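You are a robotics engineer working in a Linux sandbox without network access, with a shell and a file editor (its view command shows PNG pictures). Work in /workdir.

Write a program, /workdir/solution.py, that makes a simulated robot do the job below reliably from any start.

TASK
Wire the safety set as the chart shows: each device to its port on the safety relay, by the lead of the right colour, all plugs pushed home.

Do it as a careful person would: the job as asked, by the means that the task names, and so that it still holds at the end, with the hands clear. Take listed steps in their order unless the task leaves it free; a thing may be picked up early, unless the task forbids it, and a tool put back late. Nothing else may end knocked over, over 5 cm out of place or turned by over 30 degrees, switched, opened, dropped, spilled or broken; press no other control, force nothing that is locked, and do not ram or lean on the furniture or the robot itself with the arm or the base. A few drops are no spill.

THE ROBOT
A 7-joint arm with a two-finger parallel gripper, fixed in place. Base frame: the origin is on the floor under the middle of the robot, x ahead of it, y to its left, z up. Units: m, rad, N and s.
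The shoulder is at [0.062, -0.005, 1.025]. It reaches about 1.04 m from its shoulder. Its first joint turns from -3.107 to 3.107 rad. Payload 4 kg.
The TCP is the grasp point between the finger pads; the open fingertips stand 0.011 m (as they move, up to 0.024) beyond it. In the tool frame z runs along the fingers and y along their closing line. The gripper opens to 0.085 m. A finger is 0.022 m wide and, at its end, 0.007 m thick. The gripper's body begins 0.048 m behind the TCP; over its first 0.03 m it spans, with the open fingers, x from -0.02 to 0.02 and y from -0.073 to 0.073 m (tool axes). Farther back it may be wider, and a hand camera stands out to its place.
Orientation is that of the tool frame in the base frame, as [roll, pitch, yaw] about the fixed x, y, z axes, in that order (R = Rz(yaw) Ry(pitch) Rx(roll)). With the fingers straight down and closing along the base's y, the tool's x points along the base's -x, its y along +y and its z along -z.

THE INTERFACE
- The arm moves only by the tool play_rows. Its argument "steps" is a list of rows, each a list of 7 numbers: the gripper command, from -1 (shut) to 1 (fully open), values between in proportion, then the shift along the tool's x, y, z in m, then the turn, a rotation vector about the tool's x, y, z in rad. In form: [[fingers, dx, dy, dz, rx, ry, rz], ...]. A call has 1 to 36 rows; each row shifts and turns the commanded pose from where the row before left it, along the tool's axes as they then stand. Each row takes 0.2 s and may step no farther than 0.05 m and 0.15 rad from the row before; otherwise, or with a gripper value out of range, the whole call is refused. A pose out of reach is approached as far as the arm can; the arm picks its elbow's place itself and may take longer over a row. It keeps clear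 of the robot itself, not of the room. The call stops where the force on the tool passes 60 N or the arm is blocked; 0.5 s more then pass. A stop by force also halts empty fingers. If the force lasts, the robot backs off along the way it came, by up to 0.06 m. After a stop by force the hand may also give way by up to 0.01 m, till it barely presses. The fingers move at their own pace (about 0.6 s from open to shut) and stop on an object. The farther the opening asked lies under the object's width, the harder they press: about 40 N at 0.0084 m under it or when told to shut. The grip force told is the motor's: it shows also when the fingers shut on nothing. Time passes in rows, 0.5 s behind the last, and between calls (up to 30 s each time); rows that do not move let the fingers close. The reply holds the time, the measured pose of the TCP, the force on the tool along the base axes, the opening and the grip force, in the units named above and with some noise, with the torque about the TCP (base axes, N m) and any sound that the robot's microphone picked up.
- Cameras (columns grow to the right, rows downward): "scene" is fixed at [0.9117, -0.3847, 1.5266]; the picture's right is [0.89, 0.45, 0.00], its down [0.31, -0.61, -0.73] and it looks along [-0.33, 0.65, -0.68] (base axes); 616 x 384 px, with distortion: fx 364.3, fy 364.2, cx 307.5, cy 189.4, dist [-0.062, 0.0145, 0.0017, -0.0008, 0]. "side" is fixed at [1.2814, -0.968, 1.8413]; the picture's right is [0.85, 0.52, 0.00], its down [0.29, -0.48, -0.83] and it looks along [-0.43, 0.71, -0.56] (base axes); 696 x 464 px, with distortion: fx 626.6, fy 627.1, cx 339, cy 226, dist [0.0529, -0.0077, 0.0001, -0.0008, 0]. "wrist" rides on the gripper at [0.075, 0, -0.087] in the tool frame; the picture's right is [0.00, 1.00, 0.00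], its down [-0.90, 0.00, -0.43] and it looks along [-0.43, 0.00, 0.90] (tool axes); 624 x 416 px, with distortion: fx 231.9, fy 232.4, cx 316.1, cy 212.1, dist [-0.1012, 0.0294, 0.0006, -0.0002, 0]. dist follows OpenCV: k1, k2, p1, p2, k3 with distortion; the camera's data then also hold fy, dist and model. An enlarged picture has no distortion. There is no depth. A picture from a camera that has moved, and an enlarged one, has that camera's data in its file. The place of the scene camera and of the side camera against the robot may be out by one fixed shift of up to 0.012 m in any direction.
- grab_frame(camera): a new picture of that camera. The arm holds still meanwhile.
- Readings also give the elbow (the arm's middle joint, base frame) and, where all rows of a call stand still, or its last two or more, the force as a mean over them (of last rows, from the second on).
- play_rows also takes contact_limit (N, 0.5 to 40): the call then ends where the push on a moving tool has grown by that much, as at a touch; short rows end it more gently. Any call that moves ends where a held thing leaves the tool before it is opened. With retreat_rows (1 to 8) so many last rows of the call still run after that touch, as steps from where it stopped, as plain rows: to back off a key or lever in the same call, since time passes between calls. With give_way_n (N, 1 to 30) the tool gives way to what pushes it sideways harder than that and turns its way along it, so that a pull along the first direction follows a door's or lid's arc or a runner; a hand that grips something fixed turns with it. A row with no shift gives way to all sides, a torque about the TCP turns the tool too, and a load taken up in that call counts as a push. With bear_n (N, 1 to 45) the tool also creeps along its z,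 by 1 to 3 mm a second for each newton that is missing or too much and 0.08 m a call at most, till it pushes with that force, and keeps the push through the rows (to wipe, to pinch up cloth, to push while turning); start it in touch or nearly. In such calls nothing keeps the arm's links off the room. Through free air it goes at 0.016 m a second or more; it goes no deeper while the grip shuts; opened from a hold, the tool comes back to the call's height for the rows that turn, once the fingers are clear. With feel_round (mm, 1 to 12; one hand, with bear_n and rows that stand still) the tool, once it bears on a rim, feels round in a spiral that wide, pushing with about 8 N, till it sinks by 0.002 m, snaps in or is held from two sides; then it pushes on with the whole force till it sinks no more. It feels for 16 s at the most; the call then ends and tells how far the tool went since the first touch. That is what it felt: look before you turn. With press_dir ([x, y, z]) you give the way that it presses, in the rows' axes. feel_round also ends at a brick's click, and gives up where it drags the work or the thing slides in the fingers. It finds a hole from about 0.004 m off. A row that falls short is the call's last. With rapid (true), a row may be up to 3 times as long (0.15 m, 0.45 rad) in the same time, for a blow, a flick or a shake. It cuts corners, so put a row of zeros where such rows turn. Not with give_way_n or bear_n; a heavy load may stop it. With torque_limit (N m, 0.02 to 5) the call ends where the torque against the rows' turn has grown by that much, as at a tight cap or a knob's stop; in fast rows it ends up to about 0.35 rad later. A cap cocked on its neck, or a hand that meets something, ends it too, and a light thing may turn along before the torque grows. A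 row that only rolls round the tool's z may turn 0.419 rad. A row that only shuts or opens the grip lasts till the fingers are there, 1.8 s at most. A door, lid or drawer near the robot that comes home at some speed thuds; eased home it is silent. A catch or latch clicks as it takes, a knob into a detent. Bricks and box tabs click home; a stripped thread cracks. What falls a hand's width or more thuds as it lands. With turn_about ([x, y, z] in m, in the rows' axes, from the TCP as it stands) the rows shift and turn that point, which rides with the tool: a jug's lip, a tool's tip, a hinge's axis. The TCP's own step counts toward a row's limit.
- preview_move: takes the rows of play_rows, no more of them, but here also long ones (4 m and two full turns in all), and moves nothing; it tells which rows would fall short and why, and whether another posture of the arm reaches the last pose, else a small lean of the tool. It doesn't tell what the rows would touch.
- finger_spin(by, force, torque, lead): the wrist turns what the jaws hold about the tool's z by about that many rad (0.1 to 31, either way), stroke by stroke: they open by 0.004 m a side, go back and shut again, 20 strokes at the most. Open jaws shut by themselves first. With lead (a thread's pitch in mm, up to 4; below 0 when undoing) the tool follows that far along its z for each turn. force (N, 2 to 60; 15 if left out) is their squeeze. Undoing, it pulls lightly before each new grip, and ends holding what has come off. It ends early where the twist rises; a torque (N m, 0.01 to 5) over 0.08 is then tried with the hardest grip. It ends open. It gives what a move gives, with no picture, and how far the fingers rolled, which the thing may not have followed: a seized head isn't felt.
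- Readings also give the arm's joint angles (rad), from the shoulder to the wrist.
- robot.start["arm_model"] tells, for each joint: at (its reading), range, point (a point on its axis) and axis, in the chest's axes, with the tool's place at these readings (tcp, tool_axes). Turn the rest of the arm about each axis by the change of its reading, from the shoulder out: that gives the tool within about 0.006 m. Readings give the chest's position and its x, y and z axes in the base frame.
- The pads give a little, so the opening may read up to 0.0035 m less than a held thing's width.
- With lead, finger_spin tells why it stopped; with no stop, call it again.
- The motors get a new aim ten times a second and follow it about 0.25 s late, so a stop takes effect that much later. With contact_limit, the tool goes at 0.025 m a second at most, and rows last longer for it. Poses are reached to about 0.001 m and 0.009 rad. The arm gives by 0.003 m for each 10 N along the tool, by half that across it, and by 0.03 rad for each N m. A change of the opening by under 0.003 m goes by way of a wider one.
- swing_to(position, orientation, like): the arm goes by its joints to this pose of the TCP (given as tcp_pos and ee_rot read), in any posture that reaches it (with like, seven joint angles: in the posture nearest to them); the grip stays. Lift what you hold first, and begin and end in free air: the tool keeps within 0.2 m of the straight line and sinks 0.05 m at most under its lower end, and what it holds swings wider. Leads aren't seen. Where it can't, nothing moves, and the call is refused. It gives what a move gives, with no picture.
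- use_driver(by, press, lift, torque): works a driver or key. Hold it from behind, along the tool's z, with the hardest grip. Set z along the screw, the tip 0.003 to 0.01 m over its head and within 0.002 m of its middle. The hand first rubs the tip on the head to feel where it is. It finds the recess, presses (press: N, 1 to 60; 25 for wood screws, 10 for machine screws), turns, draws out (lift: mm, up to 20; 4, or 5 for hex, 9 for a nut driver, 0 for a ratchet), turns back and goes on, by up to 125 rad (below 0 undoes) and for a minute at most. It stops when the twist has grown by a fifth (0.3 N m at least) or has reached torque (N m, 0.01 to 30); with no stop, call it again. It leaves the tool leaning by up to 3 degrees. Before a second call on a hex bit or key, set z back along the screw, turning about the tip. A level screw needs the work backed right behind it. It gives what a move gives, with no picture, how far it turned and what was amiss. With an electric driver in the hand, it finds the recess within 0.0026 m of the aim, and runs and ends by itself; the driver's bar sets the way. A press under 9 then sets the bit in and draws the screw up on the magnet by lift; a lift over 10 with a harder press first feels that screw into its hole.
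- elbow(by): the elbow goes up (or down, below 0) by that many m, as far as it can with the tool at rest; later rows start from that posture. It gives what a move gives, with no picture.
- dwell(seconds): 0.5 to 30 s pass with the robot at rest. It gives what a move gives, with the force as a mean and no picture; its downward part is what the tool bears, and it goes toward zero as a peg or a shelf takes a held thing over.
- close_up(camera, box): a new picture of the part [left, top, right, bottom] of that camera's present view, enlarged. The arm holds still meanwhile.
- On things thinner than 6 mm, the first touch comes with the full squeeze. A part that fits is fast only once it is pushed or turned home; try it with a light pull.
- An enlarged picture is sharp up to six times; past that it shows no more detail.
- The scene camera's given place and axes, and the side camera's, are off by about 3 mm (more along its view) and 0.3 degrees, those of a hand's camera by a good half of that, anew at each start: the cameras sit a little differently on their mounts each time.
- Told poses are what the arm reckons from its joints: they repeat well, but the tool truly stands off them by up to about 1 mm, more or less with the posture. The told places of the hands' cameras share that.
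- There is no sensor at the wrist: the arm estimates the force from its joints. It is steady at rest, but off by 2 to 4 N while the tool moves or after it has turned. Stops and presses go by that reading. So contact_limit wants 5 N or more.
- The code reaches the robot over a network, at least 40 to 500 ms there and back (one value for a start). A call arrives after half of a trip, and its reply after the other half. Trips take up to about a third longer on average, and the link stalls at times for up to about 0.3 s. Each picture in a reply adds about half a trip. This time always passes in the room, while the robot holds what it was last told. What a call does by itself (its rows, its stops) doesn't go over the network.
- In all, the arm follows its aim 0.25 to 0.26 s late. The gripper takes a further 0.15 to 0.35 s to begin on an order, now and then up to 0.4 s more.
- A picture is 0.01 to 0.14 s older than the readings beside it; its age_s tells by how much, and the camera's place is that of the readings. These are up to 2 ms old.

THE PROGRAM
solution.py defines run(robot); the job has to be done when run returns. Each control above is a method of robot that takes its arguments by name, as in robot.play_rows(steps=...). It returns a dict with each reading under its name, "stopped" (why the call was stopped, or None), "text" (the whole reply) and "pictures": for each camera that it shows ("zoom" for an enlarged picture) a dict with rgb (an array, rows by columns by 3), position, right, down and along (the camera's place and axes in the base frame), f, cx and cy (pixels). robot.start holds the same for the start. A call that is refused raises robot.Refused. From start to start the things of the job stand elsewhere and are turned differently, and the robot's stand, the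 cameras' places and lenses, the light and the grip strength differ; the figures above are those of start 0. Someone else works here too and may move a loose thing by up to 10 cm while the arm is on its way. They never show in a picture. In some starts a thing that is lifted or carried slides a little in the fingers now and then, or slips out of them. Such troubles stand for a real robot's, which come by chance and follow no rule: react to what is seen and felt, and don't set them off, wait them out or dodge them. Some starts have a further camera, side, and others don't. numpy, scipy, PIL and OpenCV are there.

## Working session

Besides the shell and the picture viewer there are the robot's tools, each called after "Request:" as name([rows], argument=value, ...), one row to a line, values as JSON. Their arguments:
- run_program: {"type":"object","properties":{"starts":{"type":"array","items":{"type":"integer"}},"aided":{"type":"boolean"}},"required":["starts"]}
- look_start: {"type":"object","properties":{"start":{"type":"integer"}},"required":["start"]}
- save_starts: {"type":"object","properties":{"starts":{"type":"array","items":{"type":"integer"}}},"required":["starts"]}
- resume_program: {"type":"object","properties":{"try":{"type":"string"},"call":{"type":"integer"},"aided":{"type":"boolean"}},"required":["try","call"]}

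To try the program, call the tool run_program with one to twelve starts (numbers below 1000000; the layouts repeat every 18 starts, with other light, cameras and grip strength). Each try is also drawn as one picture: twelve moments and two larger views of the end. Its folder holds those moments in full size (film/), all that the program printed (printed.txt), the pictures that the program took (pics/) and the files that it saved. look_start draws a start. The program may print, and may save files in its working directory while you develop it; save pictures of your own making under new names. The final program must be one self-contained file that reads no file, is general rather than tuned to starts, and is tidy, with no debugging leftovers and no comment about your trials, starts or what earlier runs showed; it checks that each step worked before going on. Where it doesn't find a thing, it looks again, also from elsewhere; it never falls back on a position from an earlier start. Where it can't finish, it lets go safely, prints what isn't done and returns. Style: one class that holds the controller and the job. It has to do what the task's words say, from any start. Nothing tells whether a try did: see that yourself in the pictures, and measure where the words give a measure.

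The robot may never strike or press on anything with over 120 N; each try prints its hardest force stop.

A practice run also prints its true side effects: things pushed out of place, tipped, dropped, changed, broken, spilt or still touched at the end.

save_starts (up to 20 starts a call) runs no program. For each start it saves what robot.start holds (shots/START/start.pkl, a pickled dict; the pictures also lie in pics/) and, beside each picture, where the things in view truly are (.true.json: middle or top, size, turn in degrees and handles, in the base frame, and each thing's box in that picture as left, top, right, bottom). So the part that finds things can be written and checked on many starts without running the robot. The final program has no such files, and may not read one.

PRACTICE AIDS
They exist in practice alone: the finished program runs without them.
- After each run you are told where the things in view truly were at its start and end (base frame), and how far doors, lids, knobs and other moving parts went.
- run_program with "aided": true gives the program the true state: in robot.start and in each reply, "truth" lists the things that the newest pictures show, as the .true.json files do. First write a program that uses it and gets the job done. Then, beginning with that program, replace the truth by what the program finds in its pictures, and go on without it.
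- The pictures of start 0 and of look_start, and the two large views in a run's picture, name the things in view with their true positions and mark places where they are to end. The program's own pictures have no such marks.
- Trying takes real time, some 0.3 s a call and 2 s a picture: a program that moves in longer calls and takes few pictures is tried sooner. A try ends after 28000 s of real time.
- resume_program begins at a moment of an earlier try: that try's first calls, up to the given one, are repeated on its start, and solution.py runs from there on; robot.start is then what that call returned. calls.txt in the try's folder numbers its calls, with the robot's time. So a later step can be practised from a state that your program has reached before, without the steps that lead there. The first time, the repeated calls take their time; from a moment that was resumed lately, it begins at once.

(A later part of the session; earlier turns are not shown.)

Request:
run_program(starts=[350,368,386,404,339,357,375,342,340,344,338,334])

```text
start 350: the program ran to its end; ended at 906 s after 427 calls; force stops 0; side effects: none; picture: runs/036_start350/film.png
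truly, at the start (base frame, m): yellow lead middle [0.801, 0.065, 0.743]; yellow plug middle [0.795, 0.178, 0.748], turned -12.0 degrees; yellow plug middle [0.849, 0.167, 0.748], turned -12.0 degrees; blue lead middle [0.199, 0.694, 0.743]; blue plug middle [0.265, 0.786, 0.748], turned -50.0 degrees; blue plug middle [0.301, 0.743, 0.748], turned -50.0 degrees; red lead middle [0.363, 0.568, 0.747]; red plug middle [0.399, 0.605, 0.748], turned -8.0 degrees; red plug middle [0.454, 0.597, 0.748], turned -8.0 degrees; orange lead middle [0.398, 0.266, 0.743]; orange plug middle [0.258, 0.403, 0.748], turned -139.0 degrees; orange plug middle [0.54, 0.131, 0.748], turned 51.0 degrees; green lead middle [0.805, -0.013, 0.745]; green plug middle [0.875, 0.076, 0.748], turned -53.0 degrees; green plug middle [0.91, 0.032, 0.748], turned -52.0 degrees
truly, at the end (base frame, m): yellow lead middle [0.284, 0.337, 0.759]; yellow plug middle [0.413, 0.341, 0.778], turned 135.0 degrees; yellow plug middle [0.288, 0.465, 0.778], turned -46.0 degrees; blue lead middle [0.33, 0.284, 0.759]; blue plug middle [0.338, 0.416, 0.778], turned -45.0 degrees; blue plug middle [0.464, 0.29, 0.778], turned -45.0 degrees; red lead middle [0.395, 0.236, 0.76]; red plug middle [0.387, 0.366, 0.778], turned -45.0 degrees; red plug middle [0.539, 0.215, 0.778], turned -45.0 degrees; orange lead middle [0.449, 0.177, 0.756]; orange plug middle [0.438, 0.315, 0.778], turned -44.0 degrees; orange plug middle [0.587, 0.167, 0.778], turned 135.0 degrees; green lead middle [0.494, 0.127, 0.758]; green plug middle [0.489, 0.265, 0.778], turned -45.0 degrees; green plug middle [0.635, 0.119, 0.778], turned -45.0 degrees; wiring chart middle [0.697, 0.471, 0.873], turned -52.0 degrees
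All leads are wired and pushed home.

start 368: the program ran to its end; ended at 822 s after 385 calls; force stops 0; side effects: none; picture: runs/036_start368/film.png
truly, at the start (base frame, m): yellow lead middle [0.801, 0.065, 0.743]; yellow plug middle [0.795, 0.178, 0.748], turned -12.0 degrees; yellow plug middle [0.849, 0.167, 0.748], turned -12.0 degrees; blue lead middle [0.199, 0.694, 0.743]; blue plug middle [0.265, 0.786, 0.748], turned -50.0 degrees; blue plug middle [0.301, 0.743, 0.748], turned -50.0 degrees; red lead middle [0.363, 0.568, 0.747]; red plug middle [0.399, 0.605, 0.748], turned -8.0 degrees; red plug middle [0.454, 0.597, 0.748], turned -8.0 degrees; orange lead middle [0.398, 0.266, 0.743]; orange plug middle [0.258, 0.403, 0.748], turned -139.0 degrees; orange plug middle [0.54, 0.131, 0.748], turned 51.0 degrees; green lead middle [0.805, -0.013, 0.745]; green plug middle [0.875, 0.076, 0.748], turned -53.0 degrees; green plug middle [0.91, 0.032, 0.748], turned -52.0 degrees
truly, at the end (base frame, m): yellow lead middle [0.283, 0.33, 0.761]; yellow plug middle [0.288, 0.465, 0.778], turned -45.0 degrees; yellow plug middle [0.413, 0.341, 0.778], turned -45.0 degrees; blue lead middle [0.332, 0.282, 0.759]; blue plug middle [0.338, 0.416, 0.778], turned -45.0 degrees; blue plug middle [0.464, 0.29, 0.778], turned -45.0 degrees; red lead middle [0.395, 0.237, 0.758]; red plug middle [0.387, 0.366, 0.778], turned -45.0 degrees; red plug middle [0.539, 0.215, 0.778], turned -45.0 degrees; orange lead middle [0.448, 0.178, 0.757]; orange plug middle [0.438, 0.315, 0.778], turned -44.0 degrees; orange plug middle [0.587, 0.167, 0.778], turned 137.0 degrees; green lead middle [0.496, 0.126, 0.759]; green plug middle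 [0.489, 0.264, 0.778], turned -45.0 degrees; green plug middle [0.635, 0.119, 0.778], turned -45.0 degrees; wiring chart middle [0.697, 0.471, 0.873], turned -52.0 degrees
All leads are wired and pushed home.

start 386: the program ran to its end; ended at 1147 s after 516 calls; force stops 0; side effects: none; picture: runs/036_start386/film.png
truly, at the start (base frame, m): yellow lead middle [0.801, 0.065, 0.743]; yellow plug middle [0.795, 0.178, 0.748], turned -12.0 degrees; yellow plug middle [0.849, 0.167, 0.748], turned -12.0 degrees; blue lead middle [0.199, 0.694, 0.743]; blue plug middle [0.265, 0.786, 0.748], turned -50.0 degrees; blue plug middle [0.301, 0.743, 0.748], turned -50.0 degrees; red lead middle [0.363, 0.568, 0.747]; red plug middle [0.399, 0.605, 0.748], turned -8.0 degrees; red plug middle [0.454, 0.597, 0.748], turned -8.0 degrees; orange lead middle [0.398, 0.266, 0.743]; orange plug middle [0.258, 0.403, 0.748], turned -139.0 degrees; orange plug middle [0.54, 0.131, 0.748], turned 51.0 degrees; green lead middle [0.805, -0.013, 0.745]; green plug middle [0.875, 0.076, 0.748], turned -53.0 degrees; green plug middle [0.91, 0.032, 0.748], turned -52.0 degrees; wiring chart middle [0.697, 0.471, 0.873], turned -52.0 degrees
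truly, at the end (base frame, m): yellow lead middle [0.282, 0.332, 0.76]; yellow plug middle [0.288, 0.465, 0.778], turned -45.0 degrees; yellow plug middle [0.413, 0.341, 0.778], turned -45.0 degrees; blue lead middle [0.331, 0.283, 0.758]; blue plug middle [0.338, 0.416, 0.778], turned -45.0 degrees; blue plug middle [0.464, 0.29, 0.778], turned -45.0 degrees; red lead middle [0.415, 0.258, 0.767]; red plug middle [0.387, 0.366, 0.778], turned -45.0 degrees; red plug middle [0.538, 0.214, 0.779], turned -44.0 degrees; orange lead middle [0.446, 0.181, 0.757]; orange plug middle [0.587, 0.167, 0.778], turned 135.0 degrees; orange plug middle [0.438, 0.316, 0.778], turned 138.0 degrees; green lead middle [0.496, 0.126, 0.758]; green plug middle [0.489, 0.265, 0.778], turned -45.0 degrees; green plug middle [0.635, 0.119, 0.778], turned -45.0 degrees; wiring chart middle [0.697, 0.471, 0.873], turned -52.0 degrees
All leads are wired and pushed home.

start 404: the program ran to its end; ended at 948 s after 444 calls; force stops 0; side effects: none; picture: runs/036_start404/film.png
truly, at the start (base frame, m): yellow lead middle [0.801, 0.065, 0.743]; yellow plug middle [0.795, 0.178, 0.748], turned -12.0 degrees; yellow plug middle [0.849, 0.167, 0.748], turned -12.0 degrees; blue lead middle [0.199, 0.694, 0.743]; blue plug middle [0.265, 0.786, 0.748], turned -50.0 degrees; blue plug middle [0.301, 0.743, 0.748], turned -50.0 degrees; red lead middle [0.363, 0.568, 0.747]; red plug middle [0.399, 0.605, 0.748], turned -8.0 degrees; red plug middle [0.454, 0.597, 0.748], turned -8.0 degrees; orange lead middle [0.398, 0.266, 0.743]; orange plug middle [0.258, 0.403, 0.748], turned -139.0 degrees; orange plug middle [0.54, 0.131, 0.748], turned 51.0 degrees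; green lead middle [0.805, -0.013, 0.745]; green plug middle [0.875, 0.076, 0.748], turned -53.0 degrees; green plug middle [0.91, 0.032, 0.748], turned -52.0 degrees
truly, at the end (base frame, m): yellow lead middle [0.281, 0.332, 0.76]; yellow plug middle [0.288, 0.465, 0.778], turned -45.0 degrees; yellow plug middle [0.413, 0.341, 0.777], turned -45.0 degrees; blue lead middle [0.332, 0.282, 0.758]; blue plug middle [0.338, 0.416, 0.778], turned -45.0 degrees; blue plug middle [0.464, 0.29, 0.778], turned -45.0 degrees; red lead middle [0.395, 0.237, 0.758]; red plug middle [0.387, 0.366, 0.778], turned -45.0 degrees; red plug middle [0.539, 0.215, 0.778], turned -45.0 degrees; orange lead middle [0.443, 0.181, 0.757]; orange plug middle [0.438, 0.315, 0.778], turned -46.0 degrees; orange plug middle [0.586, 0.167, 0.778], turned 130.0 degrees; green lead middle [0.495, 0.126, 0.758]; green plug middle [0.489, 0.265, 0.778], turned -45.0 degrees; green plug middle [0.635, 0.119, 0.778], turned -45.0 degrees; wiring chart middle [0.697, 0.471, 0.873], turned -52.0 degrees
All leads are wired and pushed home.

start 339: the program ran to its end; ended at 720 s after 369 calls; force stops 0; side effects: none; picture: runs/036_start339/film.png
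truly, at the start (base frame, m): yellow lead middle [0.769, 0.214, 0.745]; yellow plug middle [0.755, 0.321, 0.748], turned -47.0 degrees; yellow plug middle [0.793, 0.281, 0.748], turned -47.0 degrees; blue lead middle [0.146, 0.703, 0.743]; blue plug middle [0.251, 0.746, 0.748], turned -82.0 degrees; blue plug middle [0.259, 0.691, 0.748], turned -82.0 degrees; red lead middle [0.279, 0.628, 0.743]; red plug middle [0.352, 0.713, 0.748], turned -55.0 degrees; red plug middle [0.384, 0.667, 0.748], turned -55.0 degrees; orange lead middle [0.467, 0.245, 0.743]; orange plug middle [0.313, 0.366, 0.748], turned -133.0 degrees; orange plug middle [0.623, 0.126, 0.748], turned 58.0 degrees; green lead middle [0.735, -0.039, 0.743]; green plug middle [0.821, 0.035, 0.748], turned -64.0 degrees; green plug middle [0.846, -0.015, 0.748], turned -64.0 degrees
truly, at the end (base frame, m): yellow lead middle [0.337, 0.36, 0.763]; yellow plug middle [0.324, 0.501, 0.778], turned -45.0 degrees; yellow plug middle [0.448, 0.376, 0.778], turned -45.0 degrees; blue lead middle [0.366, 0.318, 0.759]; blue plug middle [0.373, 0.451, 0.778], turned -45.0 degrees; blue plug middle [0.499, 0.325, 0.778], turned -45.0 degrees; red lead middle [0.434, 0.261, 0.758]; red plug middle [0.423, 0.402, 0.778], turned -45.0 degrees; red plug middle [0.574, 0.25, 0.778], turned -45.0 degrees; orange lead middle [0.485, 0.211, 0.756]; orange plug middle [0.622, 0.202, 0.778], turned 136.0 degrees; orange plug middle [0.474, 0.351, 0.778], turned 135.0 degrees; green lead middle [0.529, 0.162, 0.759]; green plug middle [0.525, 0.3, 0.778], turned -45.0 degrees; green plug middle [0.67, 0.154, 0.778], turned -45.0 degrees
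All leads are wired and pushed home.

start 357: the program ran to its end; ended at 960 s after 437 calls; force stops 0; side effects: none; picture: runs/036_start357/film.png
truly, at the start (base frame, m): yellow lead middle [0.769, 0.214, 0.745]; yellow plug middle [0.755, 0.321, 0.748], turned -47.0 degrees; yellow plug middle [0.793, 0.281, 0.748], turned -47.0 degrees; blue lead middle [0.146, 0.703, 0.743]; blue plug middle [0.251, 0.746, 0.748], turned -82.0 degrees; blue plug middle [0.259, 0.691, 0.748], turned -82.0 degrees; red lead middle [0.279, 0.628, 0.743]; red plug middle [0.352, 0.713, 0.748], turned -55.0 degrees; red plug middle [0.384, 0.668, 0.748], turned -55.0 degrees; orange lead middle [0.467, 0.245, 0.743]; orange plug middle [0.313, 0.366, 0.748], turned -133.0 degrees; orange plug middle [0.623, 0.127, 0.748], turned 58.0 degrees; green lead middle [0.735, -0.039, 0.743]; green plug middle [0.821, 0.035, 0.748], turned -64.0 degrees; green plug middle [0.846, -0.015, 0.748], turned -64.0 degrees
truly, at the end (base frame, m): yellow lead middle [0.337, 0.36, 0.765]; yellow plug middle [0.324, 0.501, 0.778], turned -45.0 degrees; yellow plug middle [0.448, 0.376, 0.778], turned -45.0 degrees; blue lead middle [0.365, 0.32, 0.759]; blue plug middle [0.373, 0.451, 0.778], turned -45.0 degrees; blue plug middle [0.499, 0.325, 0.778], turned -45.0 degrees; red lead middle [0.435, 0.261, 0.758]; red plug middle [0.423, 0.402, 0.778], turned -45.0 degrees; red plug middle [0.574, 0.25, 0.778], turned -45.0 degrees; orange lead middle [0.485, 0.212, 0.755]; orange plug middle [0.622, 0.202, 0.778], turned 135.0 degrees; orange plug middle [0.474, 0.351, 0.777], turned 141.0 degrees; green lead middle [0.53, 0.162, 0.759]; green plug middle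 [0.525, 0.3, 0.778], turned -45.0 degrees; green plug middle [0.67, 0.154, 0.778], turned -45.0 degrees
All leads are wired and pushed home.

start 375: the program ran to its end; ended at 916 s after 449 calls; force stops 0; side effects: none; picture: runs/036_start375/film.png
truly, at the start (base frame, m): yellow lead middle [0.769, 0.214, 0.745]; yellow plug middle [0.755, 0.321, 0.748], turned -47.0 degrees; yellow plug middle [0.793, 0.281, 0.748], turned -47.0 degrees; blue lead middle [0.146, 0.703, 0.743]; blue plug middle [0.251, 0.746, 0.748], turned -82.0 degrees; blue plug middle [0.259, 0.691, 0.748], turned -82.0 degrees; red lead middle [0.279, 0.628, 0.743]; red plug middle [0.352, 0.713, 0.748], turned -55.0 degrees; red plug middle [0.384, 0.668, 0.748], turned -55.0 degrees; orange lead middle [0.467, 0.245, 0.743]; orange plug middle [0.313, 0.366, 0.748], turned -133.0 degrees; orange plug middle [0.623, 0.127, 0.748], turned 58.0 degrees; green lead middle [0.735, -0.039, 0.743]; green plug middle [0.821, 0.035, 0.748], turned -64.0 degrees; green plug middle [0.846, -0.015, 0.748], turned -64.0 degrees
truly, at the end (base frame, m): yellow lead middle [0.337, 0.359, 0.763]; yellow plug middle [0.324, 0.501, 0.778], turned -45.0 degrees; yellow plug middle [0.448, 0.376, 0.777], turned -45.0 degrees; blue lead middle [0.367, 0.318, 0.758]; blue plug middle [0.373, 0.451, 0.778], turned -45.0 degrees; blue plug middle [0.499, 0.325, 0.778], turned -45.0 degrees; red lead middle [0.435, 0.26, 0.758]; red plug middle [0.423, 0.402, 0.778], turned -45.0 degrees; red plug middle [0.574, 0.25, 0.778], turned -45.0 degrees; orange lead middle [0.484, 0.212, 0.756]; orange plug middle [0.622, 0.202, 0.778], turned 136.0 degrees; orange plug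 middle [0.474, 0.351, 0.778], turned 135.0 degrees; green lead middle [0.53, 0.162, 0.759]; green plug middle [0.525, 0.3, 0.778], turned -45.0 degrees; green plug middle [0.67, 0.154, 0.778], turned -45.0 degrees
All leads are wired and pushed home.

start 342: the program ran to its end; ended at 925 s after 404 calls; force stops 0; side effects: none; picture: runs/036_start342/film.png
truly, at the start (base frame, m): yellow lead middle [0.587, 0.078, 0.743]; yellow plug middle [0.689, 0.126, 0.748], turned -79.0 degrees; yellow plug middle [0.7, 0.072, 0.748], turned -79.0 degrees; blue lead middle [0.224, 0.701, 0.743]; blue plug middle [0.29, 0.793, 0.748], turned -50.0 degrees; blue plug middle [0.326, 0.75, 0.748], turned -50.0 degrees; red lead middle [0.379, 0.609, 0.744]; red plug middle [0.45, 0.668, 0.748], turned -39.0 degrees; red plug middle [0.493, 0.632, 0.748], turned -39.0 degrees; orange lead middle [0.4, 0.344, 0.743]; orange plug middle [0.245, 0.464, 0.748], turned -133.0 degrees; orange plug middle [0.556, 0.226, 0.748], turned 58.0 degrees; green lead middle [0.851, -0.004, 0.743]; green plug middle [0.858, 0.109, 0.748], turned -18.0 degrees; green plug middle [0.91, 0.092, 0.748], turned -18.0 degrees
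truly, at the end (base frame, m): yellow lead middle [0.316, 0.368, 0.76]; yellow plug middle [0.324, 0.501, 0.778], turned -45.0 degrees; yellow plug middle [0.448, 0.376, 0.778], turned -45.0 degrees; blue lead middle [0.368, 0.317, 0.758]; blue plug middle [0.373, 0.451, 0.778], turned -45.0 degrees; blue plug middle [0.499, 0.325, 0.778], turned -45.0 degrees; red lead middle [0.43, 0.271, 0.759]; red plug middle [0.423, 0.402, 0.778], turned -45.0 degrees; red plug middle [0.574, 0.25, 0.778], turned -45.0 degrees; orange lead middle [0.486, 0.209, 0.757]; orange plug middle [0.622, 0.202, 0.778], turned 135.0 degrees; orange plug middle [0.474, 0.351, 0.778], turned 135.0 degrees; green lead middle [0.529, 0.163, 0.759]; green plug middle [0.525, 0.3, 0.778], turned -45.0 degrees; green plug middle [0.67, 0.154, 0.778], turned -45.0 degrees; wiring chart middle [0.789, 0.442, 0.873], turned -36.0 degrees
All leads are wired and pushed home.

start 340: the program ran to its end; ended at 759 s after 411 calls; force stops 0; side effects: none; picture: runs/036_start340/film.png
truly, at the start (base frame, m): yellow lead middle [0.634, -0.067, 0.745]; yellow plug middle [0.644, 0.046, 0.748], turned -19.0 degrees; yellow plug middle [0.696, 0.028, 0.748], turned -21.0 degrees; blue lead middle [0.137, 0.572, 0.743]; blue plug middle [0.147, 0.685, 0.748], turned -19.0 degrees; blue plug middle [0.199, 0.666, 0.748], turned -19.0 degrees; red lead middle [0.133, 0.435, 0.743]; red plug middle [0.189, 0.533, 0.748], turned -44.0 degrees; red plug middle [0.229, 0.494, 0.748], turned -44.0 degrees; orange lead middle [0.395, 0.251, 0.743]; orange plug middle [0.301, 0.423, 0.748], turned -156.0 degrees; orange plug middle [0.492, 0.081, 0.748], turned 34.0 degrees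; green lead middle [0.725, -0.059, 0.743]; green plug middle [0.819, 0.005, 0.748], turned -70.0 degrees; green plug middle [0.838, -0.048, 0.748], turned -71.0 degrees; wiring chart middle [0.732, 0.416, 0.873], turned -54.0 degrees
truly, at the end (base frame, m): yellow lead middle [0.282, 0.332, 0.76]; yellow plug middle [0.288, 0.465, 0.778], turned -45.0 degrees; yellow plug middle [0.413, 0.341, 0.778], turned -45.0 degrees; blue lead middle [0.331, 0.283, 0.759]; blue plug middle [0.338, 0.416, 0.778], turned -45.0 degrees; blue plug middle [0.464, 0.29, 0.778], turned -45.0 degrees; red lead middle [0.399, 0.227, 0.756]; red plug middle [0.387, 0.366, 0.778], turned -45.0 degrees; red plug middle [0.538, 0.215, 0.778], turned -45.0 degrees; orange lead middle [0.449, 0.176, 0.757]; orange plug middle [0.438, 0.315, 0.778], turned -45.0 degrees; orange plug middle [0.587, 0.167, 0.778], turned 136.0 degrees; green lead middle [0.494, 0.127, 0.759]; green plug middle [0.489, 0.264, 0.777], turned -45.0 degrees; green plug middle [0.635, 0.119, 0.778], turned -45.0 degrees; wiring chart middle [0.732, 0.416, 0.873], turned -54.0 degrees
All leads are wired and pushed home.

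start 344: the program ran to its end; ended at 680 s after 360 calls; force stops 0; side effects: none; picture: runs/036_start344/film.png
truly, at the start (base frame, m): yellow lead middle [0.58, -0.416, 0.743]; yellow plug middle [0.678, -0.36, 0.748], turned -75.0 degrees; yellow plug middle [0.693, -0.414, 0.748], turned -75.0 degrees; blue lead middle [0.365, 0.387, 0.743]; blue plug middle [0.476, 0.41, 0.748], turned -92.0 degrees; blue plug middle [0.474, 0.355, 0.748], turned -92.0 degrees; red lead middle [0.56, 0.295, 0.743]; red plug middle [0.667, 0.329, 0.748], turned -87.0 degrees; red plug middle [0.67, 0.273, 0.748], turned -87.0 degrees; orange lead middle [0.387, -0.03, 0.743]; orange plug middle [0.39, 0.166, 0.748], turned 174.0 degrees; orange plug middle [0.387, -0.226, 0.748], turned 5.0 degrees; green lead middle [0.503, -0.485, 0.743]; green plug middle [0.617, -0.494, 0.748], turned -104.0 degrees; green plug middle [0.598, -0.545, 0.748], turned -111.0 degrees; wiring chart middle [0.732, -0.019, 0.873], turned -89.0 degrees
truly, at the end (base frame, m): yellow lead middle [0.384, 0.086, 0.76]; yellow plug middle [0.483, 0.175, 0.778], turned -90.0 degrees; yellow plug middle [0.483, -0.001, 0.777], turned -90.0 degrees; blue lead middle [0.384, 0.016, 0.759]; blue plug middle [0.483, 0.105, 0.778], turned -90.0 degrees; blue plug middle [0.483, -0.073, 0.778], turned -90.0 degrees; red lead middle [0.392, -0.074, 0.757]; red plug middle [0.483, 0.035, 0.778], turned -90.0 degrees; red plug middle [0.483, -0.179, 0.778], turned -90.0 degrees; orange lead middle [0.392, -0.144, 0.756]; orange plug middle [0.483, -0.247, 0.778], turned 89.0 degrees; orange plug middle [0.483, -0.037, 0.778], turned 90.0 degrees; green lead middle [0.389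, -0.211, 0.759]; green plug middle [0.483, -0.109, 0.778], turned -90.0 degrees; green plug middle [0.483, -0.315, 0.778], turned -90.0 degrees; wiring chart middle [0.732, -0.019, 0.873], turned -89.0 degrees
All leads are wired and pushed home.

start 338: the program ran to its end; ended at 837 s after 442 calls; force stops 0; side effects: none; picture: runs/036_start338/film.png
truly, at the start (base frame, m): yellow lead middle [0.647, 0.049, 0.743]; yellow plug middle [0.692, 0.152, 0.748], turned -38.0 degrees; yellow plug middle [0.736, 0.118, 0.748], turned -38.0 degrees; blue lead middle [0.032, 0.653, 0.743]; blue plug middle [0.127, 0.715, 0.748], turned -71.0 degrees; blue plug middle [0.145, 0.662, 0.748], turned -71.0 degrees; red lead middle [0.151, 0.446, 0.743]; red plug middle [0.142, 0.558, 0.748], turned -10.0 degrees; red plug middle [0.197, 0.548, 0.748], turned -10.0 degrees; orange lead middle [0.307, 0.302, 0.743]; orange plug middle [0.143, 0.409, 0.748], turned -128.0 degrees; orange plug middle [0.472, 0.197, 0.748], turned 62.0 degrees; green lead middle [0.662, -0.109, 0.743]; green plug middle [0.685, 0.002, 0.748], turned -26.0 degrees; green plug middle [0.734, -0.022, 0.748], turned -26.0 degrees
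truly, at the end (base frame, m): yellow lead middle [0.247, 0.367, 0.761]; yellow plug middle [0.253, 0.501, 0.778], turned -45.0 degrees; yellow plug middle [0.377, 0.376, 0.778], turned -45.0 degrees; blue lead middle [0.296, 0.318, 0.758]; blue plug middle [0.303, 0.451, 0.778], turned -45.0 degrees; blue plug middle [0.428, 0.325, 0.778], turned -45.0 degrees; red lead middle [0.363, 0.262, 0.757]; red plug middle [0.352, 0.402, 0.778], turned -45.0 degrees; red plug middle [0.503, 0.25, 0.778], turned -45.0 degrees; orange lead middle [0.413, 0.212, 0.758]; orange plug middle [0.551, 0.202, 0.778], turned 135.0 degrees; orange plug middle [0.403, 0.351, 0.778], turned 135.0 degrees; green lead middle [0.46, 0.161, 0.759]; green plug middle [0.454, 0.3, 0.778], turned -45.0 degrees; green plug middle [0.6, 0.154, 0.778], turned -45.0 degrees; wiring chart middle [0.755, 0.423, 0.873], turned -58.0 degrees
All leads are wired and pushed home.

start 334: the program ran to its end; ended at 891 s after 457 calls; force stops 0; side effects: none; picture: runs/036_start334/film.png
truly, at the start (base frame, m): yellow lead middle [0.588, 0.128, 0.743]; yellow plug middle [0.635, 0.23, 0.748], turned -39.0 degrees; yellow plug middle [0.678, 0.195, 0.748], turned -39.0 degrees; blue lead middle [0.18, 0.755, 0.743]; blue plug middle [0.272, 0.816, 0.748], turned -65.0 degrees; blue plug middle [0.295, 0.766, 0.748], turned -65.0 degrees; red lead middle [0.103, 0.596, 0.743]; red plug middle [0.146, 0.7, 0.748], turned -37.0 degrees; red plug middle [0.19, 0.667, 0.748], turned -37.0 degrees; orange lead middle [0.368, 0.332, 0.743]; orange plug middle [0.231, 0.472, 0.748], turned -141.0 degrees; orange plug middle [0.507, 0.194, 0.748], turned 50.0 degrees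; green lead middle [0.701, 0.054, 0.743]; green plug middle [0.742, 0.16, 0.748], turned -36.0 degrees; green plug middle [0.787, 0.128, 0.748], turned -36.0 degrees
truly, at the end (base frame, m): yellow lead middle [0.225, 0.483, 0.769]; yellow plug middle [0.218, 0.607, 0.778], turned -45.0 degrees; yellow plug middle [0.342, 0.482, 0.778], turned -45.0 degrees; blue lead middle [0.258, 0.427, 0.758]; blue plug middle [0.267, 0.557, 0.778], turned -45.0 degrees; blue plug middle [0.393, 0.431, 0.778], turned -45.0 degrees; red lead middle [0.337, 0.366, 0.759]; red plug middle [0.317, 0.508, 0.778], turned -45.0 degrees; red plug middle [0.468, 0.357, 0.778], turned -45.0 degrees; orange lead middle [0.378, 0.318, 0.757]; orange plug middle [0.516, 0.308, 0.778], turned 136.0 degrees; orange plug middle [0.368, 0.457, 0.778], turned 136.0 degrees; green lead middle [0.423, 0.267, 0.76]; green plug middle [0.419, 0.406, 0.778], turned -45.0 degrees; green plug middle [0.564, 0.26, 0.778], turned -45.0 degrees; wiring chart middle [0.696, 0.549, 0.873], turned -37.0 degrees
All leads are wired and pushed home.
```

```bash
cd /workdir && cp -r src /tmp/src_run036; for s in 350 368 386 404 339 357 375 342 340 344 338 334; do echo "== $s: $(grep -c follow runs/036_start$s/log.txt) follow, $(grep -c missed runs/036_start$s/log.txt) missed, $(grep -c 'pull out' runs/036_start$s/log.txt) pull, $(grep -c '^park' runs/036_start$s/log.txt) park, $(grep -c lost runs/036_start$s/log.txt) lost, $(grep -c doubt runs/036_start$s/log.txt) doubt; order $(grep '^pick' runs/036_start$s/log.txt | awk '{printf substr($3,1,1)}'); $(grep END runs/036_start$s/log.txt)"; grep standout runs/036_start$s/log.txt | tail -10 | awk '{printf "%s%s:%s ", substr($3,1,1),$4,$5}'; echo; done; ls runs/036_start386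 | grep -v '^v[0-9]'
```

```text
== 350: 0 follow, 0 missed, 0 pull, 2 park, 0 lost, 0 doubt; order oorrrbbggyyy; END 905.4 [] {'orange': np.int64(0), 'red': np.int64(2), 'blue': np.int64(0), 'green': np.int64(0), 'yellow': np.int64(1)}
y0.212:-0.5 b0.142:0.0 y0.036:-0.5 b-0.036:0.0 r0.072:0.0 o0.0:-0.5 g-0.072:0.0 r-0.142:-0.8 o-0.21:-0.5 g-0.278:-0.5 
== 368: 2 follow, 0 missed, 0 pull, 1 park, 0 lost, 0 doubt; order oorrrbbggyy; END 821.8 [] {'orange': np.int64(0), 'red': np.int64(1), 'blue': np.int64(0), 'green': np.int64(0), 'yellow': np.int64(0)}
y0.212:-1.0 b0.142:-1.0 y0.036:0.3 b-0.036:0.0 r0.072:-0.2 o0.0:-0.8 g-0.072:-0.2 r-0.142:-0.8 o-0.21:-0.8 g-0.278:-0.8 
== 386: 6 follow, 0 missed, 4 pull, 2 park, 0 lost, 1 doubt; order oggogrrrbbyy; END 1146.9 [] {'orange': np.int64(1), 'green': np.int64(1), 'red': np.int64(1), 'blue': np.int64(2), 'yellow': np.int64(1)}
y0.212:-0.5 b0.142:-0.5 y0.036:-0.5 b-0.036:-0.5 r0.072:-0.2 o0.0:-0.5 g-0.072:-0.8 r-0.142:0.0 o-0.21:-0.8 g-0.278:-0.5 
== 404: 3 follow, 0 missed, 2 pull, 1 park, 0 lost, 1 doubt; order oorrrbbggyy; END 948.1 [] {'orange': np.int64(0), 'red': np.int64(1), 'blue': np.int64(1), 'green': np.int64(0), 'yellow': np.int64(1)}
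y0.212:-0.5 b0.142:-0.8 y0.036:0.0 b-0.036:-0.5 r0.072:0.0 o0.0:-0.5 g-0.072:-0.5 r-0.142:0.3 o-0.21:-0.2 g-0.278:-0.5 
== 339: 0 follow, 0 missed, 0 pull, 1 park, 0 lost, 0 doubt; order oorrbbyyygg; END 720.0 [] {'orange': np.int64(0), 'red': np.int64(0), 'blue': np.int64(0), 'yellow': np.int64(1), 'green': np.int64(0)}
y0.212:-0.8 b0.142:-0.8 y0.036:-0.8 b-0.036:-0.8 r0.072:-0.2 o0.0:-1.0 g-0.072:-0.8 r-0.142:-0.8 o-0.21:-0.8 g-0.278:-0.5 
== 357: 4 follow, 0 missed, 0 pull, 3 park, 0 lost, 0 doubt; order oorrbbyyyggyy; END 959.5 [] {'orange': np.int64(0), 'red': np.int64(0), 'blue': np.int64(0), 'yellow': np.int64(3), 'green': np.int64(0)}
y0.212:-0.5 b0.142:-0.5 y0.036:-0.5 b-0.036:-0.5 r0.072:-0.2 o0.0:-0.2 g-0.072:-0.5 r-0.142:-1.0 o-0.21:-1.0 g-0.278:-1.0 
== 375: 2 follow, 0 missed, 2 pull, 1 park, 0 lost, 0 doubt; order oorrbbyyygg; END 915.5 [] {'orange': np.int64(2), 'red': np.int64(0), 'blue': np.int64(0), 'yellow': np.int64(1), 'green': np.int64(0)}
y0.212:-0.8 b0.142:-0.8 y0.036:0.7 b-0.036:-0.2 r0.072:0.0 o0.0:-0.8 g-0.072:-0.5 r-0.142:-0.2 o-0.21:-0.2 g-0.278:-0.2 
== 342: 2 follow, 0 missed, 0 pull, 2 park, 0 lost, 0 doubt; order oorbrrbbyygg; END 924.9 [] {'orange': np.int64(0), 'red': np.int64(1), 'blue': np.int64(1), 'yellow': np.int64(0), 'green': np.int64(0)}
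y0.212:-0.5 b0.142:-0.8 y0.036:0.0 b-0.036:-0.5 r0.072:0.3 o0.0:-0.5 g-0.072:-0.5 r-0.142:-0.2 o-0.21:-0.8 g-0.278:-0.5 
== 340: 2 follow, 0 missed, 1 pull, 0 park, 0 lost, 0 doubt; order orrobbyygg; END 759.3 [] {'orange': np.int64(1), 'red': np.int64(0), 'blue': np.int64(0), 'yellow': np.int64(0), 'green': np.int64(0)}
y0.212:-0.8 b0.142:-0.5 y0.036:-0.2 b-0.036:-0.2 r0.072:0.0 o0.0:-0.5 g-0.072:0.5 r-0.142:-0.8 o-0.21:-1.2 g-0.278:-1.0 
== 344: 0 follow, 0 missed, 0 pull, 0 park, 0 lost, 0 doubt; order oorrbbggyy; END 680.2 [] {'orange': np.int64(0), 'red': np.int64(0), 'blue': np.int64(0), 'green': np.int64(0), 'yellow': np.int64(0)}
y0.212:-0.2 b0.142:-0.5 y0.036:0.7 b-0.036:-0.2 r0.072:0.0 o0.0:-0.8 g-0.072:-0.8 r-0.142:-0.5 o-0.21:-0.5 g-0.278:-0.8 
== 338: 0 follow, 0 missed, 3 pull, 0 park, 0 lost, 0 doubt; order orrbbyyggo; END 837.2 [] {'orange': np.int64(3), 'red': np.int64(0), 'blue': np.int64(0), 'yellow': np.int64(0), 'green': np.int64(0)}
y0.212:-0.8 b0.142:-0.8 y0.036:-0.5 b-0.036:-0.5 r0.072:0.0 o0.0:-0.8 g-0.072:-0.5 r-0.142:-0.2 o-0.21:-0.5 g-0.278:-0.8 
== 334: 0 follow, 0 missed, 2 pull, 1 park, 0 lost, 0 doubt; order oorrrbbyygg; END 890.9 [] {'orange': np.int64(2), 'red': np.int64(1), 'blue': np.int64(0), 'yellow': np.int64(0), 'green': np.int64(0)}
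y0.212:-0.8 b0.142:-0.5 y0.036:-1.0 b-0.036:-0.2 r0.072:-0.5 o0.0:-1.0 g-0.072:-0.5 r-0.142:-1.0 o-0.21:-1.2 g-0.278:-1.0 
calls.txt
film
film.png
log.txt
pics
printed.txt
solution.py
start.pkl
states.pkl
```

```bash
cd /workdir && W=420 ./L 36 386 | cut -c1-420
```

```text
 TOUCH
99 orange: pick(-0.08,-0.20,-1.5 c0.2) #27 first(-0.1 -0.21 1.0 0.0) h-0.8 push-0.1
166 orange: NOGRIP pull(-0.21) !!187  heard: pop first(-0.12 0.0 -1.0 0.3) h0.2 push-0.3 slide#41green:[0.0018,0.0009]
233 green: pick(0.12,-0.49,5.7 o32 t0.3 cable-0.169 lie-5.1) follow 42 241.8 [1.8 0.9] (([-0.014, -0.009, 0. , -0.186]), 0.038, (0.3)) follow 43 244.3 [0.8 0.4] (([ 0.001, -0.001, 0. , 0.093]), 0.038, (0.3)) park([-0.12 0.08] 1.57 1.66) slide#49green:[-0.0013,0.0071]
292 green: pick(-0.22,0.41,1.8 o38 cable0.064 c-1.0) follow 50 302.7 [-1.3 7.1] (([-0.005, -0.001, 0. , 0.096]), 0.038, (0.0)) follow 51 304.9 [0. 0.] (([ 0. , -0.006, 0. , -0.039]), 0.038, (0.0)) h20.3 ~14.7 h-0.8 first(-0.09 -0.072 -1.0 0.03) h-1. push-1.0
364 orange: pick(-0.16,-0.31,-1.5 c1.0) #62 second(-0.21) h-0.8 push-0.4
418 green: pick(-0.08,-0.36,-1.3 c0.2) #71 second(-0.278) h-1.2 push-0.6
471 red: pick(0.11,0.28,4.8 t0.2 cable-0.192 lie-5.8) park([-0.14 -0.37] -1.57 1.54) slide#82red:[-0.003,0.0083]
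522 red: pick(-0.20,-0.49,0.2 o38 cable0.045 c1.0) follow 83 531.8 [-3. 8.3] (([ 0.035, -0.076, 0. , 0.1 ]), 0.038, (0.0)) follow 84 534.4 [0. 1.2] (([ 0.002, -0.014, 0. , -0.113]), 0.038, (0.0)) ~2.7 ~14.7 held#85 [ 18.6 -0.4 0.7 -9.7 -315.8] 0.79 ~14.4 h6.8 first(-0.1 -0.142 1.0 0.0) h4.6 push-2.4
605 red: pick(-0.15,-0.06,-1.4 o24 c0.0 SHALLOW) #95 second(0.072) h-1.4 push-0.6
665 blue: pick(0.19,0.40,-0.1 t0.2 c1.0) #104 fit0.72 first(-0.1 -0.036 1.0 0.0) h-0.6 push-1.0
730 blue: NOGRIP pull(-0.036) !!752  heard: pop first(-0.1 -0.036 1.0 0.45) h0. push-0.9
790 blue: NOGRIP pull(-0.036) !!812  heard: pop first(-0.1 -0.036 1.0 0.9) h-1.2 push-0.5
851 blue: pick(-0.07,0.16,0.7 cable0.064 c-1.0) ~2.7 ~14.7 h12.1 ~14.7 h0. second(0.142) h0.4 push-0.9
909 yellow: pick(0.16,-0.44,0.1 t0.4 cable0.12 c1.0) ~~ ~3.3 ~14.4 held#133 [ 15.7 -0.4 -0.4 -108.4 -86.1] 0.73 ~14.7 h17.6 ~14.7 h17.4 ~14.7 h16.5 ~14.7 h18. ~14.7 h15.5 ~14.7 h15.5 first(-0.1 0.036 1.0 0.0) h15.4 push-0.5 doubt 141 yellow 0.036 1.3 OUT#142 yellow 0.036 1.3
1032 yellow: NOGRIP pull(0.036) !!1045  heard: pop first(-0.1 0.036 1.0 0.45) h-0.3 push0.0
1078 yellow: pick(-0.09,0.29,1.2 c-0.6) #147 second(0.212) h-0.6 push-0.2 END 1146.9 [] {'orange': (1), 'green': (1), 'red': (1), 'blue': (2),
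```

```bash
cd /workdir && ./build.sh final && wc solution.py && grep -n -i "dev\b\|log(\|dump\|pickle\|truth\|DBG\|open(" solution.py; cat src/20_rack.py src/30_chart.py src/62_find.py
```

```text
 1530 10181 83180 solution.py
212:    lightness = np.log(cv2.GaussianBlur(patch.mean(2), (0, 0), 1.0) + 0.03)
# ---------------------------------------------------------------- the rack

def relay_outline(view, top_z):
    """Middle, length and long direction of the relay's yellow top, were it at height top_z."""
    step = 0.002
    points = grid([-1.1, -1.1, top_z], [step, 0, 0], [0, step, 0], 1100, 1100)
    mask = cv2.morphologyEx(colour_mask(sample(view, points), "yellow", 0.5), cv2.MORPH_CLOSE, disc(3))
    count, labels = cv2.connectedComponents(cv2.morphologyEx(mask, cv2.MORPH_OPEN, disc(13)))
    best = None
    for label in range(1, count):
        blob = cv2.dilate((labels == label).astype(np.uint8), disc(6)) & mask
        middle, sides, angle = cv2.minAreaRect(np.argwhere(blob).astype(np.float32))
        length, width = max(sides) * step, min(sides) * step
        if 0.14 < length < 0.30 and 0.35 < width / length < 0.8 and (best is None or blob.sum() > best[0]):
            along = np.radians(angle) + (np.pi / 2 if sides[1] > sides[0] else 0)
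            best = (blob.sum(), np.array([-1.1 + middle[0] * step, -1.1 + middle[1] * step, top_z]), length, along)
    return best and best[1:]


def find_socket(view, y, reach=0.012):
    """Pixel place of the empty socket (dark hole, bright rim) near y on the rack's face, or None."""
    step, half = 0.00025, 30
    count = int(reach / step) + half
    corner, size = [0, y + count * step, SOCKET_Z + count * step], 2 * count + 1
    points = grid(corner, [0, 0, -step], [0, -step, 0], size, size)
    patch = sample(view, points)
    radius = np.hypot(*np.mgrid[-half:half + 1, -half:half + 1]) * step
    hole, rim = radius < 0.0040, np.abs(radius - 0.0050) < 0.0004
    face = (radius > 0.0060) & (radius < 0.0075)
    lightness = np.log(cv2.GaussianBlur(patch.mean(2), (0, 0), 1.0) + 0.03)

    def mean(image, zone):
        return cv2.filter2D(image, -1, (zone / zone.sum()).astype(np.float32))[half:-half, half:-half]

    def spread(zone):
        return np.sqrt(np.maximum(mean(lightness ** 2, zone) - mean(lightness, zone) ** 2, 0))

    score = mean(lightness, rim) + 0.5 * mean(lightness, face) - 1.5 * mean(lightness, hole)
    score -= 2 * spread(face) + spread(hole)
    i, j = np.unravel_index(np.argmax(score), score.shape)
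    if score[i, j] < 0.15 or min(i, j) == 0 or max(i, j) == len(score) - 1:
        return None
    return project(view, points[i + half, j + half])


def fit_rack(sightings, height_known):
    """The rack's shift and turn, and the hand camera's shift on its mount, that best explain sightings of the sockets.

    A sighting is (view, socket's y, pixel). Without a known height the camera is taken to sit right.
    """
    def misses(p):
        return np.array([np.cross(turn_z(p[3]) @ [0, y, SOCKET_Z] + p[:3] - view["eye"] - view["tool_axes"] @ p[4:],
                                  rays(view, pixel)) for view, y, pixel in sightings])

    held_still = np.array([0, 0, 100, 0, 0.1, 0.1, 0.1] if height_known else [0, 0, 0, 0, 100, 100, 100])
    p = least_squares(lambda p: np.append(misses(p), held_still * p), np.zeros(7),
                      loss="soft_l1", f_scale=0.001, x_scale=0.001).x
    return p[:3], p[3], p[4:], np.linalg.norm(misses(p), axis=1)


# ---------------------------------------------------------------- the chart

def on_chart(pose, across, up):
    """Points of the chart, across from its middle and up from its foot; pose is its foot's x, y and yaw."""
    x, y, yaw = (np.asarray(value)[..., None] for value in pose)
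    back = up * np.cos(CHART_LEAN)
    return np.stack(np.broadcast_arrays(x + back * np.cos(yaw) + across * np.sin(yaw),
                                        y + back * np.sin(yaw) - across * np.cos(yaw), up * np.sin(CHART_LEAN)), -1)


def chart_corners(pose):
    """Corners of the board and of the ground that it and its prop stand on."""
    across = CHART_WIDTH / 2 * np.array([-1, 1, -1, 1, -1, 1])
    corners = on_chart(pose, across, CHART_HEIGHT * np.array([0, 0, 1, 1, 1.33, 1.33]))
    corners[4:, 2] = 0
    return corners


def chart_patch(view, pose, left, right, low, high, step=0.0005):
    across, up = np.meshgrid(np.arange(left, right, step), np.arange(high, low, -step))
    return sample(view, on_chart(pose, across.ravel(), up.ravel()).reshape(*up.shape, 3))


def find_chart(view, near=None):
    """The chart's pose and how well its number squares and bars fit the picture."""
    yellow = colour_mask(view["rgb"], "yellow").astype(np.float32)
    coloured = np.maximum.reduce([colour_mask(view["rgb"], colour) for colour in HUES]).astype(np.float32)
    squares = [(u, v + dv) for v in CHART_ROWS for u in (0.133, 0.172) for dv in (-0.011, 0.0, 0.011)]
    bars = [(u, v - 0.008) for v in CHART_ROWS for u in np.linspace(*CHART_BAR, 6)]
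    plain = [(u, v + dv) for v in CHART_ROWS
             for u, dv in ((0.186, 0), (0.119, 0.008), (-0.03, 0.008), (-0.05, -0.008), (0.15, 0.0222))]

    def fit(poses, images):
        means = [sample(view, on_chart(poses.T, *np.transpose(points)), image).mean(1)
                 for points, image in zip((squares, bars, plain), images)]
        return (means[0] + means[1]) / 2 - means[2]

    if near is None:
        poses = np.mgrid[0.10:0.34:0.01, -0.36:0.30:0.008, -0.6:0.61:0.06].reshape(3, -1).T
        images = [cv2.GaussianBlur(image, (0, 0), 2.0) for image in (yellow, coloured, coloured)]
        near = poses[np.argmax(np.concatenate([fit(part, images) for part in np.array_split(poses, 4)]))]
    images = [cv2.GaussianBlur(image, (0, 0), view["f"] / 200) for image in (yellow, coloured, coloured)]
    best = minimize(lambda pose: -fit(pose[None], images)[0], near, method="Nelder-Mead",
                    options={"initial_simplex": near + np.vstack([np.zeros(3), np.diag([0.006, 0.006, 0.04])])})
    return best.x, -best.fun


def likeness(print_patch, label_patch, scales):
    """How well the lettering of a label on the rack shows up, at one of the scales, in a patch of the chart."""
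    target, label = print_patch.max(2), cv2.GaussianBlur(label_patch.max(2), (0, 0), 1.0)
    ink = np.argwhere(label < (np.percentile(label, 3) + np.percentile(label, 90)) / 2)
    (top, left), (bottom, right) = np.maximum(np.percentile(ink, [0.5, 99.5], axis=0).astype(int) + [[-4], [5]], 0)
    templates = [cv2.resize(label[top:bottom, left:right], None, fx=scale, fy=scale) for scale in scales]
    return max([cv2.matchTemplate(target, template, cv2.TM_CCOEFF_NORMED).max() for template in templates
                if np.all(np.less(template.shape, target.shape))], default=0.0)


def pair_off(scores):
    """For each row, the column that it goes with; None where the pairing is in doubt."""
    rows, columns = linear_sum_assignment(-np.array(scores))
    self_log(np.round(np.array(scores, float), 2).tolist())  # DEV
    return columns if np.sum(np.argmax(scores, 1) == columns) >= len(rows) - 1 else None


def read_chart(view, pose, face_views):
    """(colour, port's y, device's y) for each row of the chart, matched with the rack's own labels; or None."""
    def rack_patch(y, corner, down, height, half_width, step=0.0002):
        nearest = face_views[min(face_views, key=lambda at: abs(at - y))]
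        return sample(nearest, grid(np.add(corner, [0, y + half_width, 0]), np.multiply(down, step), [0, -step, 0],
                                    int(height / step), int(2 * half_width / step)))

    labels = [rack_patch(y, [0, 0, 0.0168], [0, 0, -1], 0.0096, 0.025) for y in DEVICE_Y]
    digits = [rack_patch(y, [0.031, 0, 0.06], [-1, 0, 0], 0.028, 0.012) for y in PORT_Y]
    names = [chart_patch(view, pose, *CHART_NAME, v - 0.022, v + 0.022) for v in CHART_ROWS]
    numbers = [chart_patch(view, pose, *CHART_NUMBER, v - 0.022, v + 0.022) for v in CHART_ROWS]
    bars = [chart_patch(view, pose, *CHART_BAR, v - 0.011, v - 0.005) for v in CHART_ROWS]
    colours = pair_off([[colour_mask(bar, colour).mean() for colour in HUES] for bar in bars])
    ports = pair_off([[likeness(number, digit, np.geomspace(0.45, 0.8, 12)) for digit in digits] for number in numbers])
    devices = pair_off([[likeness(name, label, np.geomspace(0.8, 1.5, 40)) for label in labels] for name in names])
    global DBG; DBG = labels, digits, names, numbers  # DEV
    if colours is None or ports is None or devices is None:
        return None
    return [(list(HUES)[c], PORT_Y[p], DEVICE_Y[d]) for c, p, d in zip(colours, ports, devices)]


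    # ------------------------------------------------------------ finding the rack

    def find_rack(self):
        """Puts the working frame on the rack."""
        top = USUAL_BENCH_HEIGHT + RACK_TOP
        shoulder = self.shoulder()
        seen = [relay_outline(self.view(p, name), top) for name, p in self.start["pictures"].items()]
        bearings = [self.bearing(outline[0]) for outline in seen if outline] + [0.0, 0.8, -0.8]
        position, axes = self.tool()
        self.play([(position + max(0.0, top + 0.28 - position[2]) * UP, axes)])
        self.flip_wrist(bearings[0])
        for bearing in bearings:
            self.go(self.pose(shoulder * [1, 1, 0] + 0.40 * heading(bearing) + (top + 0.28) * UP, bearing))
            outline = relay_outline(self.look(), top)
            if outline and self.frame_from_relay(outline) and self.frame_from_sockets([(0.0, 0.0, 0.42)], False):
                return
            self.slide([0, 0, top + 0.28 - self.origin[2] - self.tool()[0][2]])
            self.shift_frame(-self.origin @ self.axes, -np.arctan2(self.axes[1, 0], self.axes[0, 0]))
        raise RuntimeError("the safety relay was not found")

    def frame_from_relay(self, outline):
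        """Looks down on the relay, whose known length tells its height."""
        middle, _, along = outline
        facing = along + (np.pi / 2 if np.sin(self.bearing(middle) - along) > 0 else -np.pi / 2)
        self.go(self.pose(middle + 0.02 * heading(facing) + 0.26 * UP, facing))
        view = self.look()
        outline = relay_outline(view, middle[2])
        if not outline:
            return False
        middle, length, along = outline
        middle = view["eye"] + (middle - view["eye"]) * RELAY_LENGTH / length
        facing += wrap(2 * (along + np.pi / 2 - facing)) / 2
        self.shift_frame(middle - RELAY_DEPTH / 2 * heading(facing) - RACK_TOP * UP, facing)
        return True

    def frame_from_sockets(self, outlooks, height_known):
        """Refines the frame on the sockets as seen from each (y, yaw, tilt), and keeps the pictures."""
        views = [(y, self.look_at_face(y, yaw, tilt)) for y, yaw, tilt in outlooks]
        sightings = [(view, at, find_socket(view, at, 0.014))
                     for y, view in views for at in PORT_Y + DEVICE_Y if abs(at - y) < 0.1]
        sightings = [sighting for sighting in sightings if sighting[2] is not None]
        if len(sightings) < 2 * len(outlooks) + 1:
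            return False
        shift, turn, mount_shift, misses = fit_rack(sightings, height_known)
        self.log('rack', len(sightings), np.round(shift * 1000, 1), round(turn, 4), 'mount', np.round(mount_shift * 1000, 1), np.round(misses * 1000, 1))  # DEV
        if np.median(misses) > 0.0015:
            return False
        self.shift_frame(shift, turn)
        self.mount_error += mount_shift
        for _, view in views:
            view["eye"] = (view["eye"] + view["tool_axes"] @ mount_shift - shift) @ turn_z(turn)
            view["axes"] = view["axes"] @ turn_z(turn)
        self.face_views = {y: view for (y, view), (_, _, tilt) in zip(views, outlooks) if tilt}
        return True

    def look_at_face(self, y, yaw=0.0, tilt=0.42):
        """A picture of the sockets round y."""
        self.go(self.pose([-0.03, y, 0.14] if tilt else [-0.05, y, 0.11], yaw, tilt), still=2)
        return self.look_closely([[0, y + dy, SOCKET_Z + dz] for dy in (-0.115, 0.115) for dz in (-0.03, 0.03)])

    def feel_bench(self):
        """Touches a bare spot of the bench, and puts the frame at its height."""
        self.look_over([-0.12, 0.0])
        nearness = nearness_map(self.in_sight.values())
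        spots = [self.pose([x, y, FINGERTIP], 0.0)
                 for x in np.arange(-0.06, -0.2, -0.02) for y in np.arange(-0.14, 0.15, 0.02)]
        spot = min(filter(self.reaches, spots), key=lambda spot: max(map_at(nearness, spot), 0.2))
        self.opening = 0.0
        self.travel(spot + [0, 0, 0.014, 0, 0, 0])
        if self.slide([0, 0, -0.028], step=0.0015, contact_limit=6):
            raise RuntimeError("the bench was not felt")
        self.log('touch', self.tool()[0][2] - FINGERTIP)  # DEV
        self.shift_frame((self.tool()[0][2] - FINGERTIP) * UP)
        self.slide([0, 0, 0.11 - FINGERTIP])

    def calibrate(self):
        """Settles the frame and the hand camera's place by touch and by views from several sides."""
        self.feel_bench()
        self.opening = FULL_OPENING
        outlooks = ((0.0, 0.0, 0.0), (0.03, -1.1, 0.0), (0.16, 0.0, 0.42),
                    (0.0, 0.0, 0.42), (-0.20, 0.0, 0.42), (-0.03, 1.1, 0.0))
        if not any(self.frame_from_sockets(outlooks, True) for _ in range(2)):
            raise RuntimeError("the sockets were not found")

    def find_wiring(self):
        """Reads the chart: for each colour, the y of its port and of its device."""
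        for y, z in ((0.0, 0.36), (-0.15, 0.38), (0.15, 0.38)):
            self.travel(self.pose([0.05, y, z], 0.0, 0.65))
            pose, fit = find_chart(self.look())
            if fit > 0.5:
                view = self.look_closely(on_chart(pose, np.array([-0.22, 0.2] * 2), np.repeat([0.0, 0.24], 2)))
                self.chart = find_chart(view, pose)[0]
                wires = read_chart(view, self.chart, self.face_views)
                self.log('chart', pose, fit, self.chart, wires)  # DEV
                if wires:
                    return {colour: (port, device) for colour, port, device in wires}
        raise RuntimeError("the chart could not be read")
```

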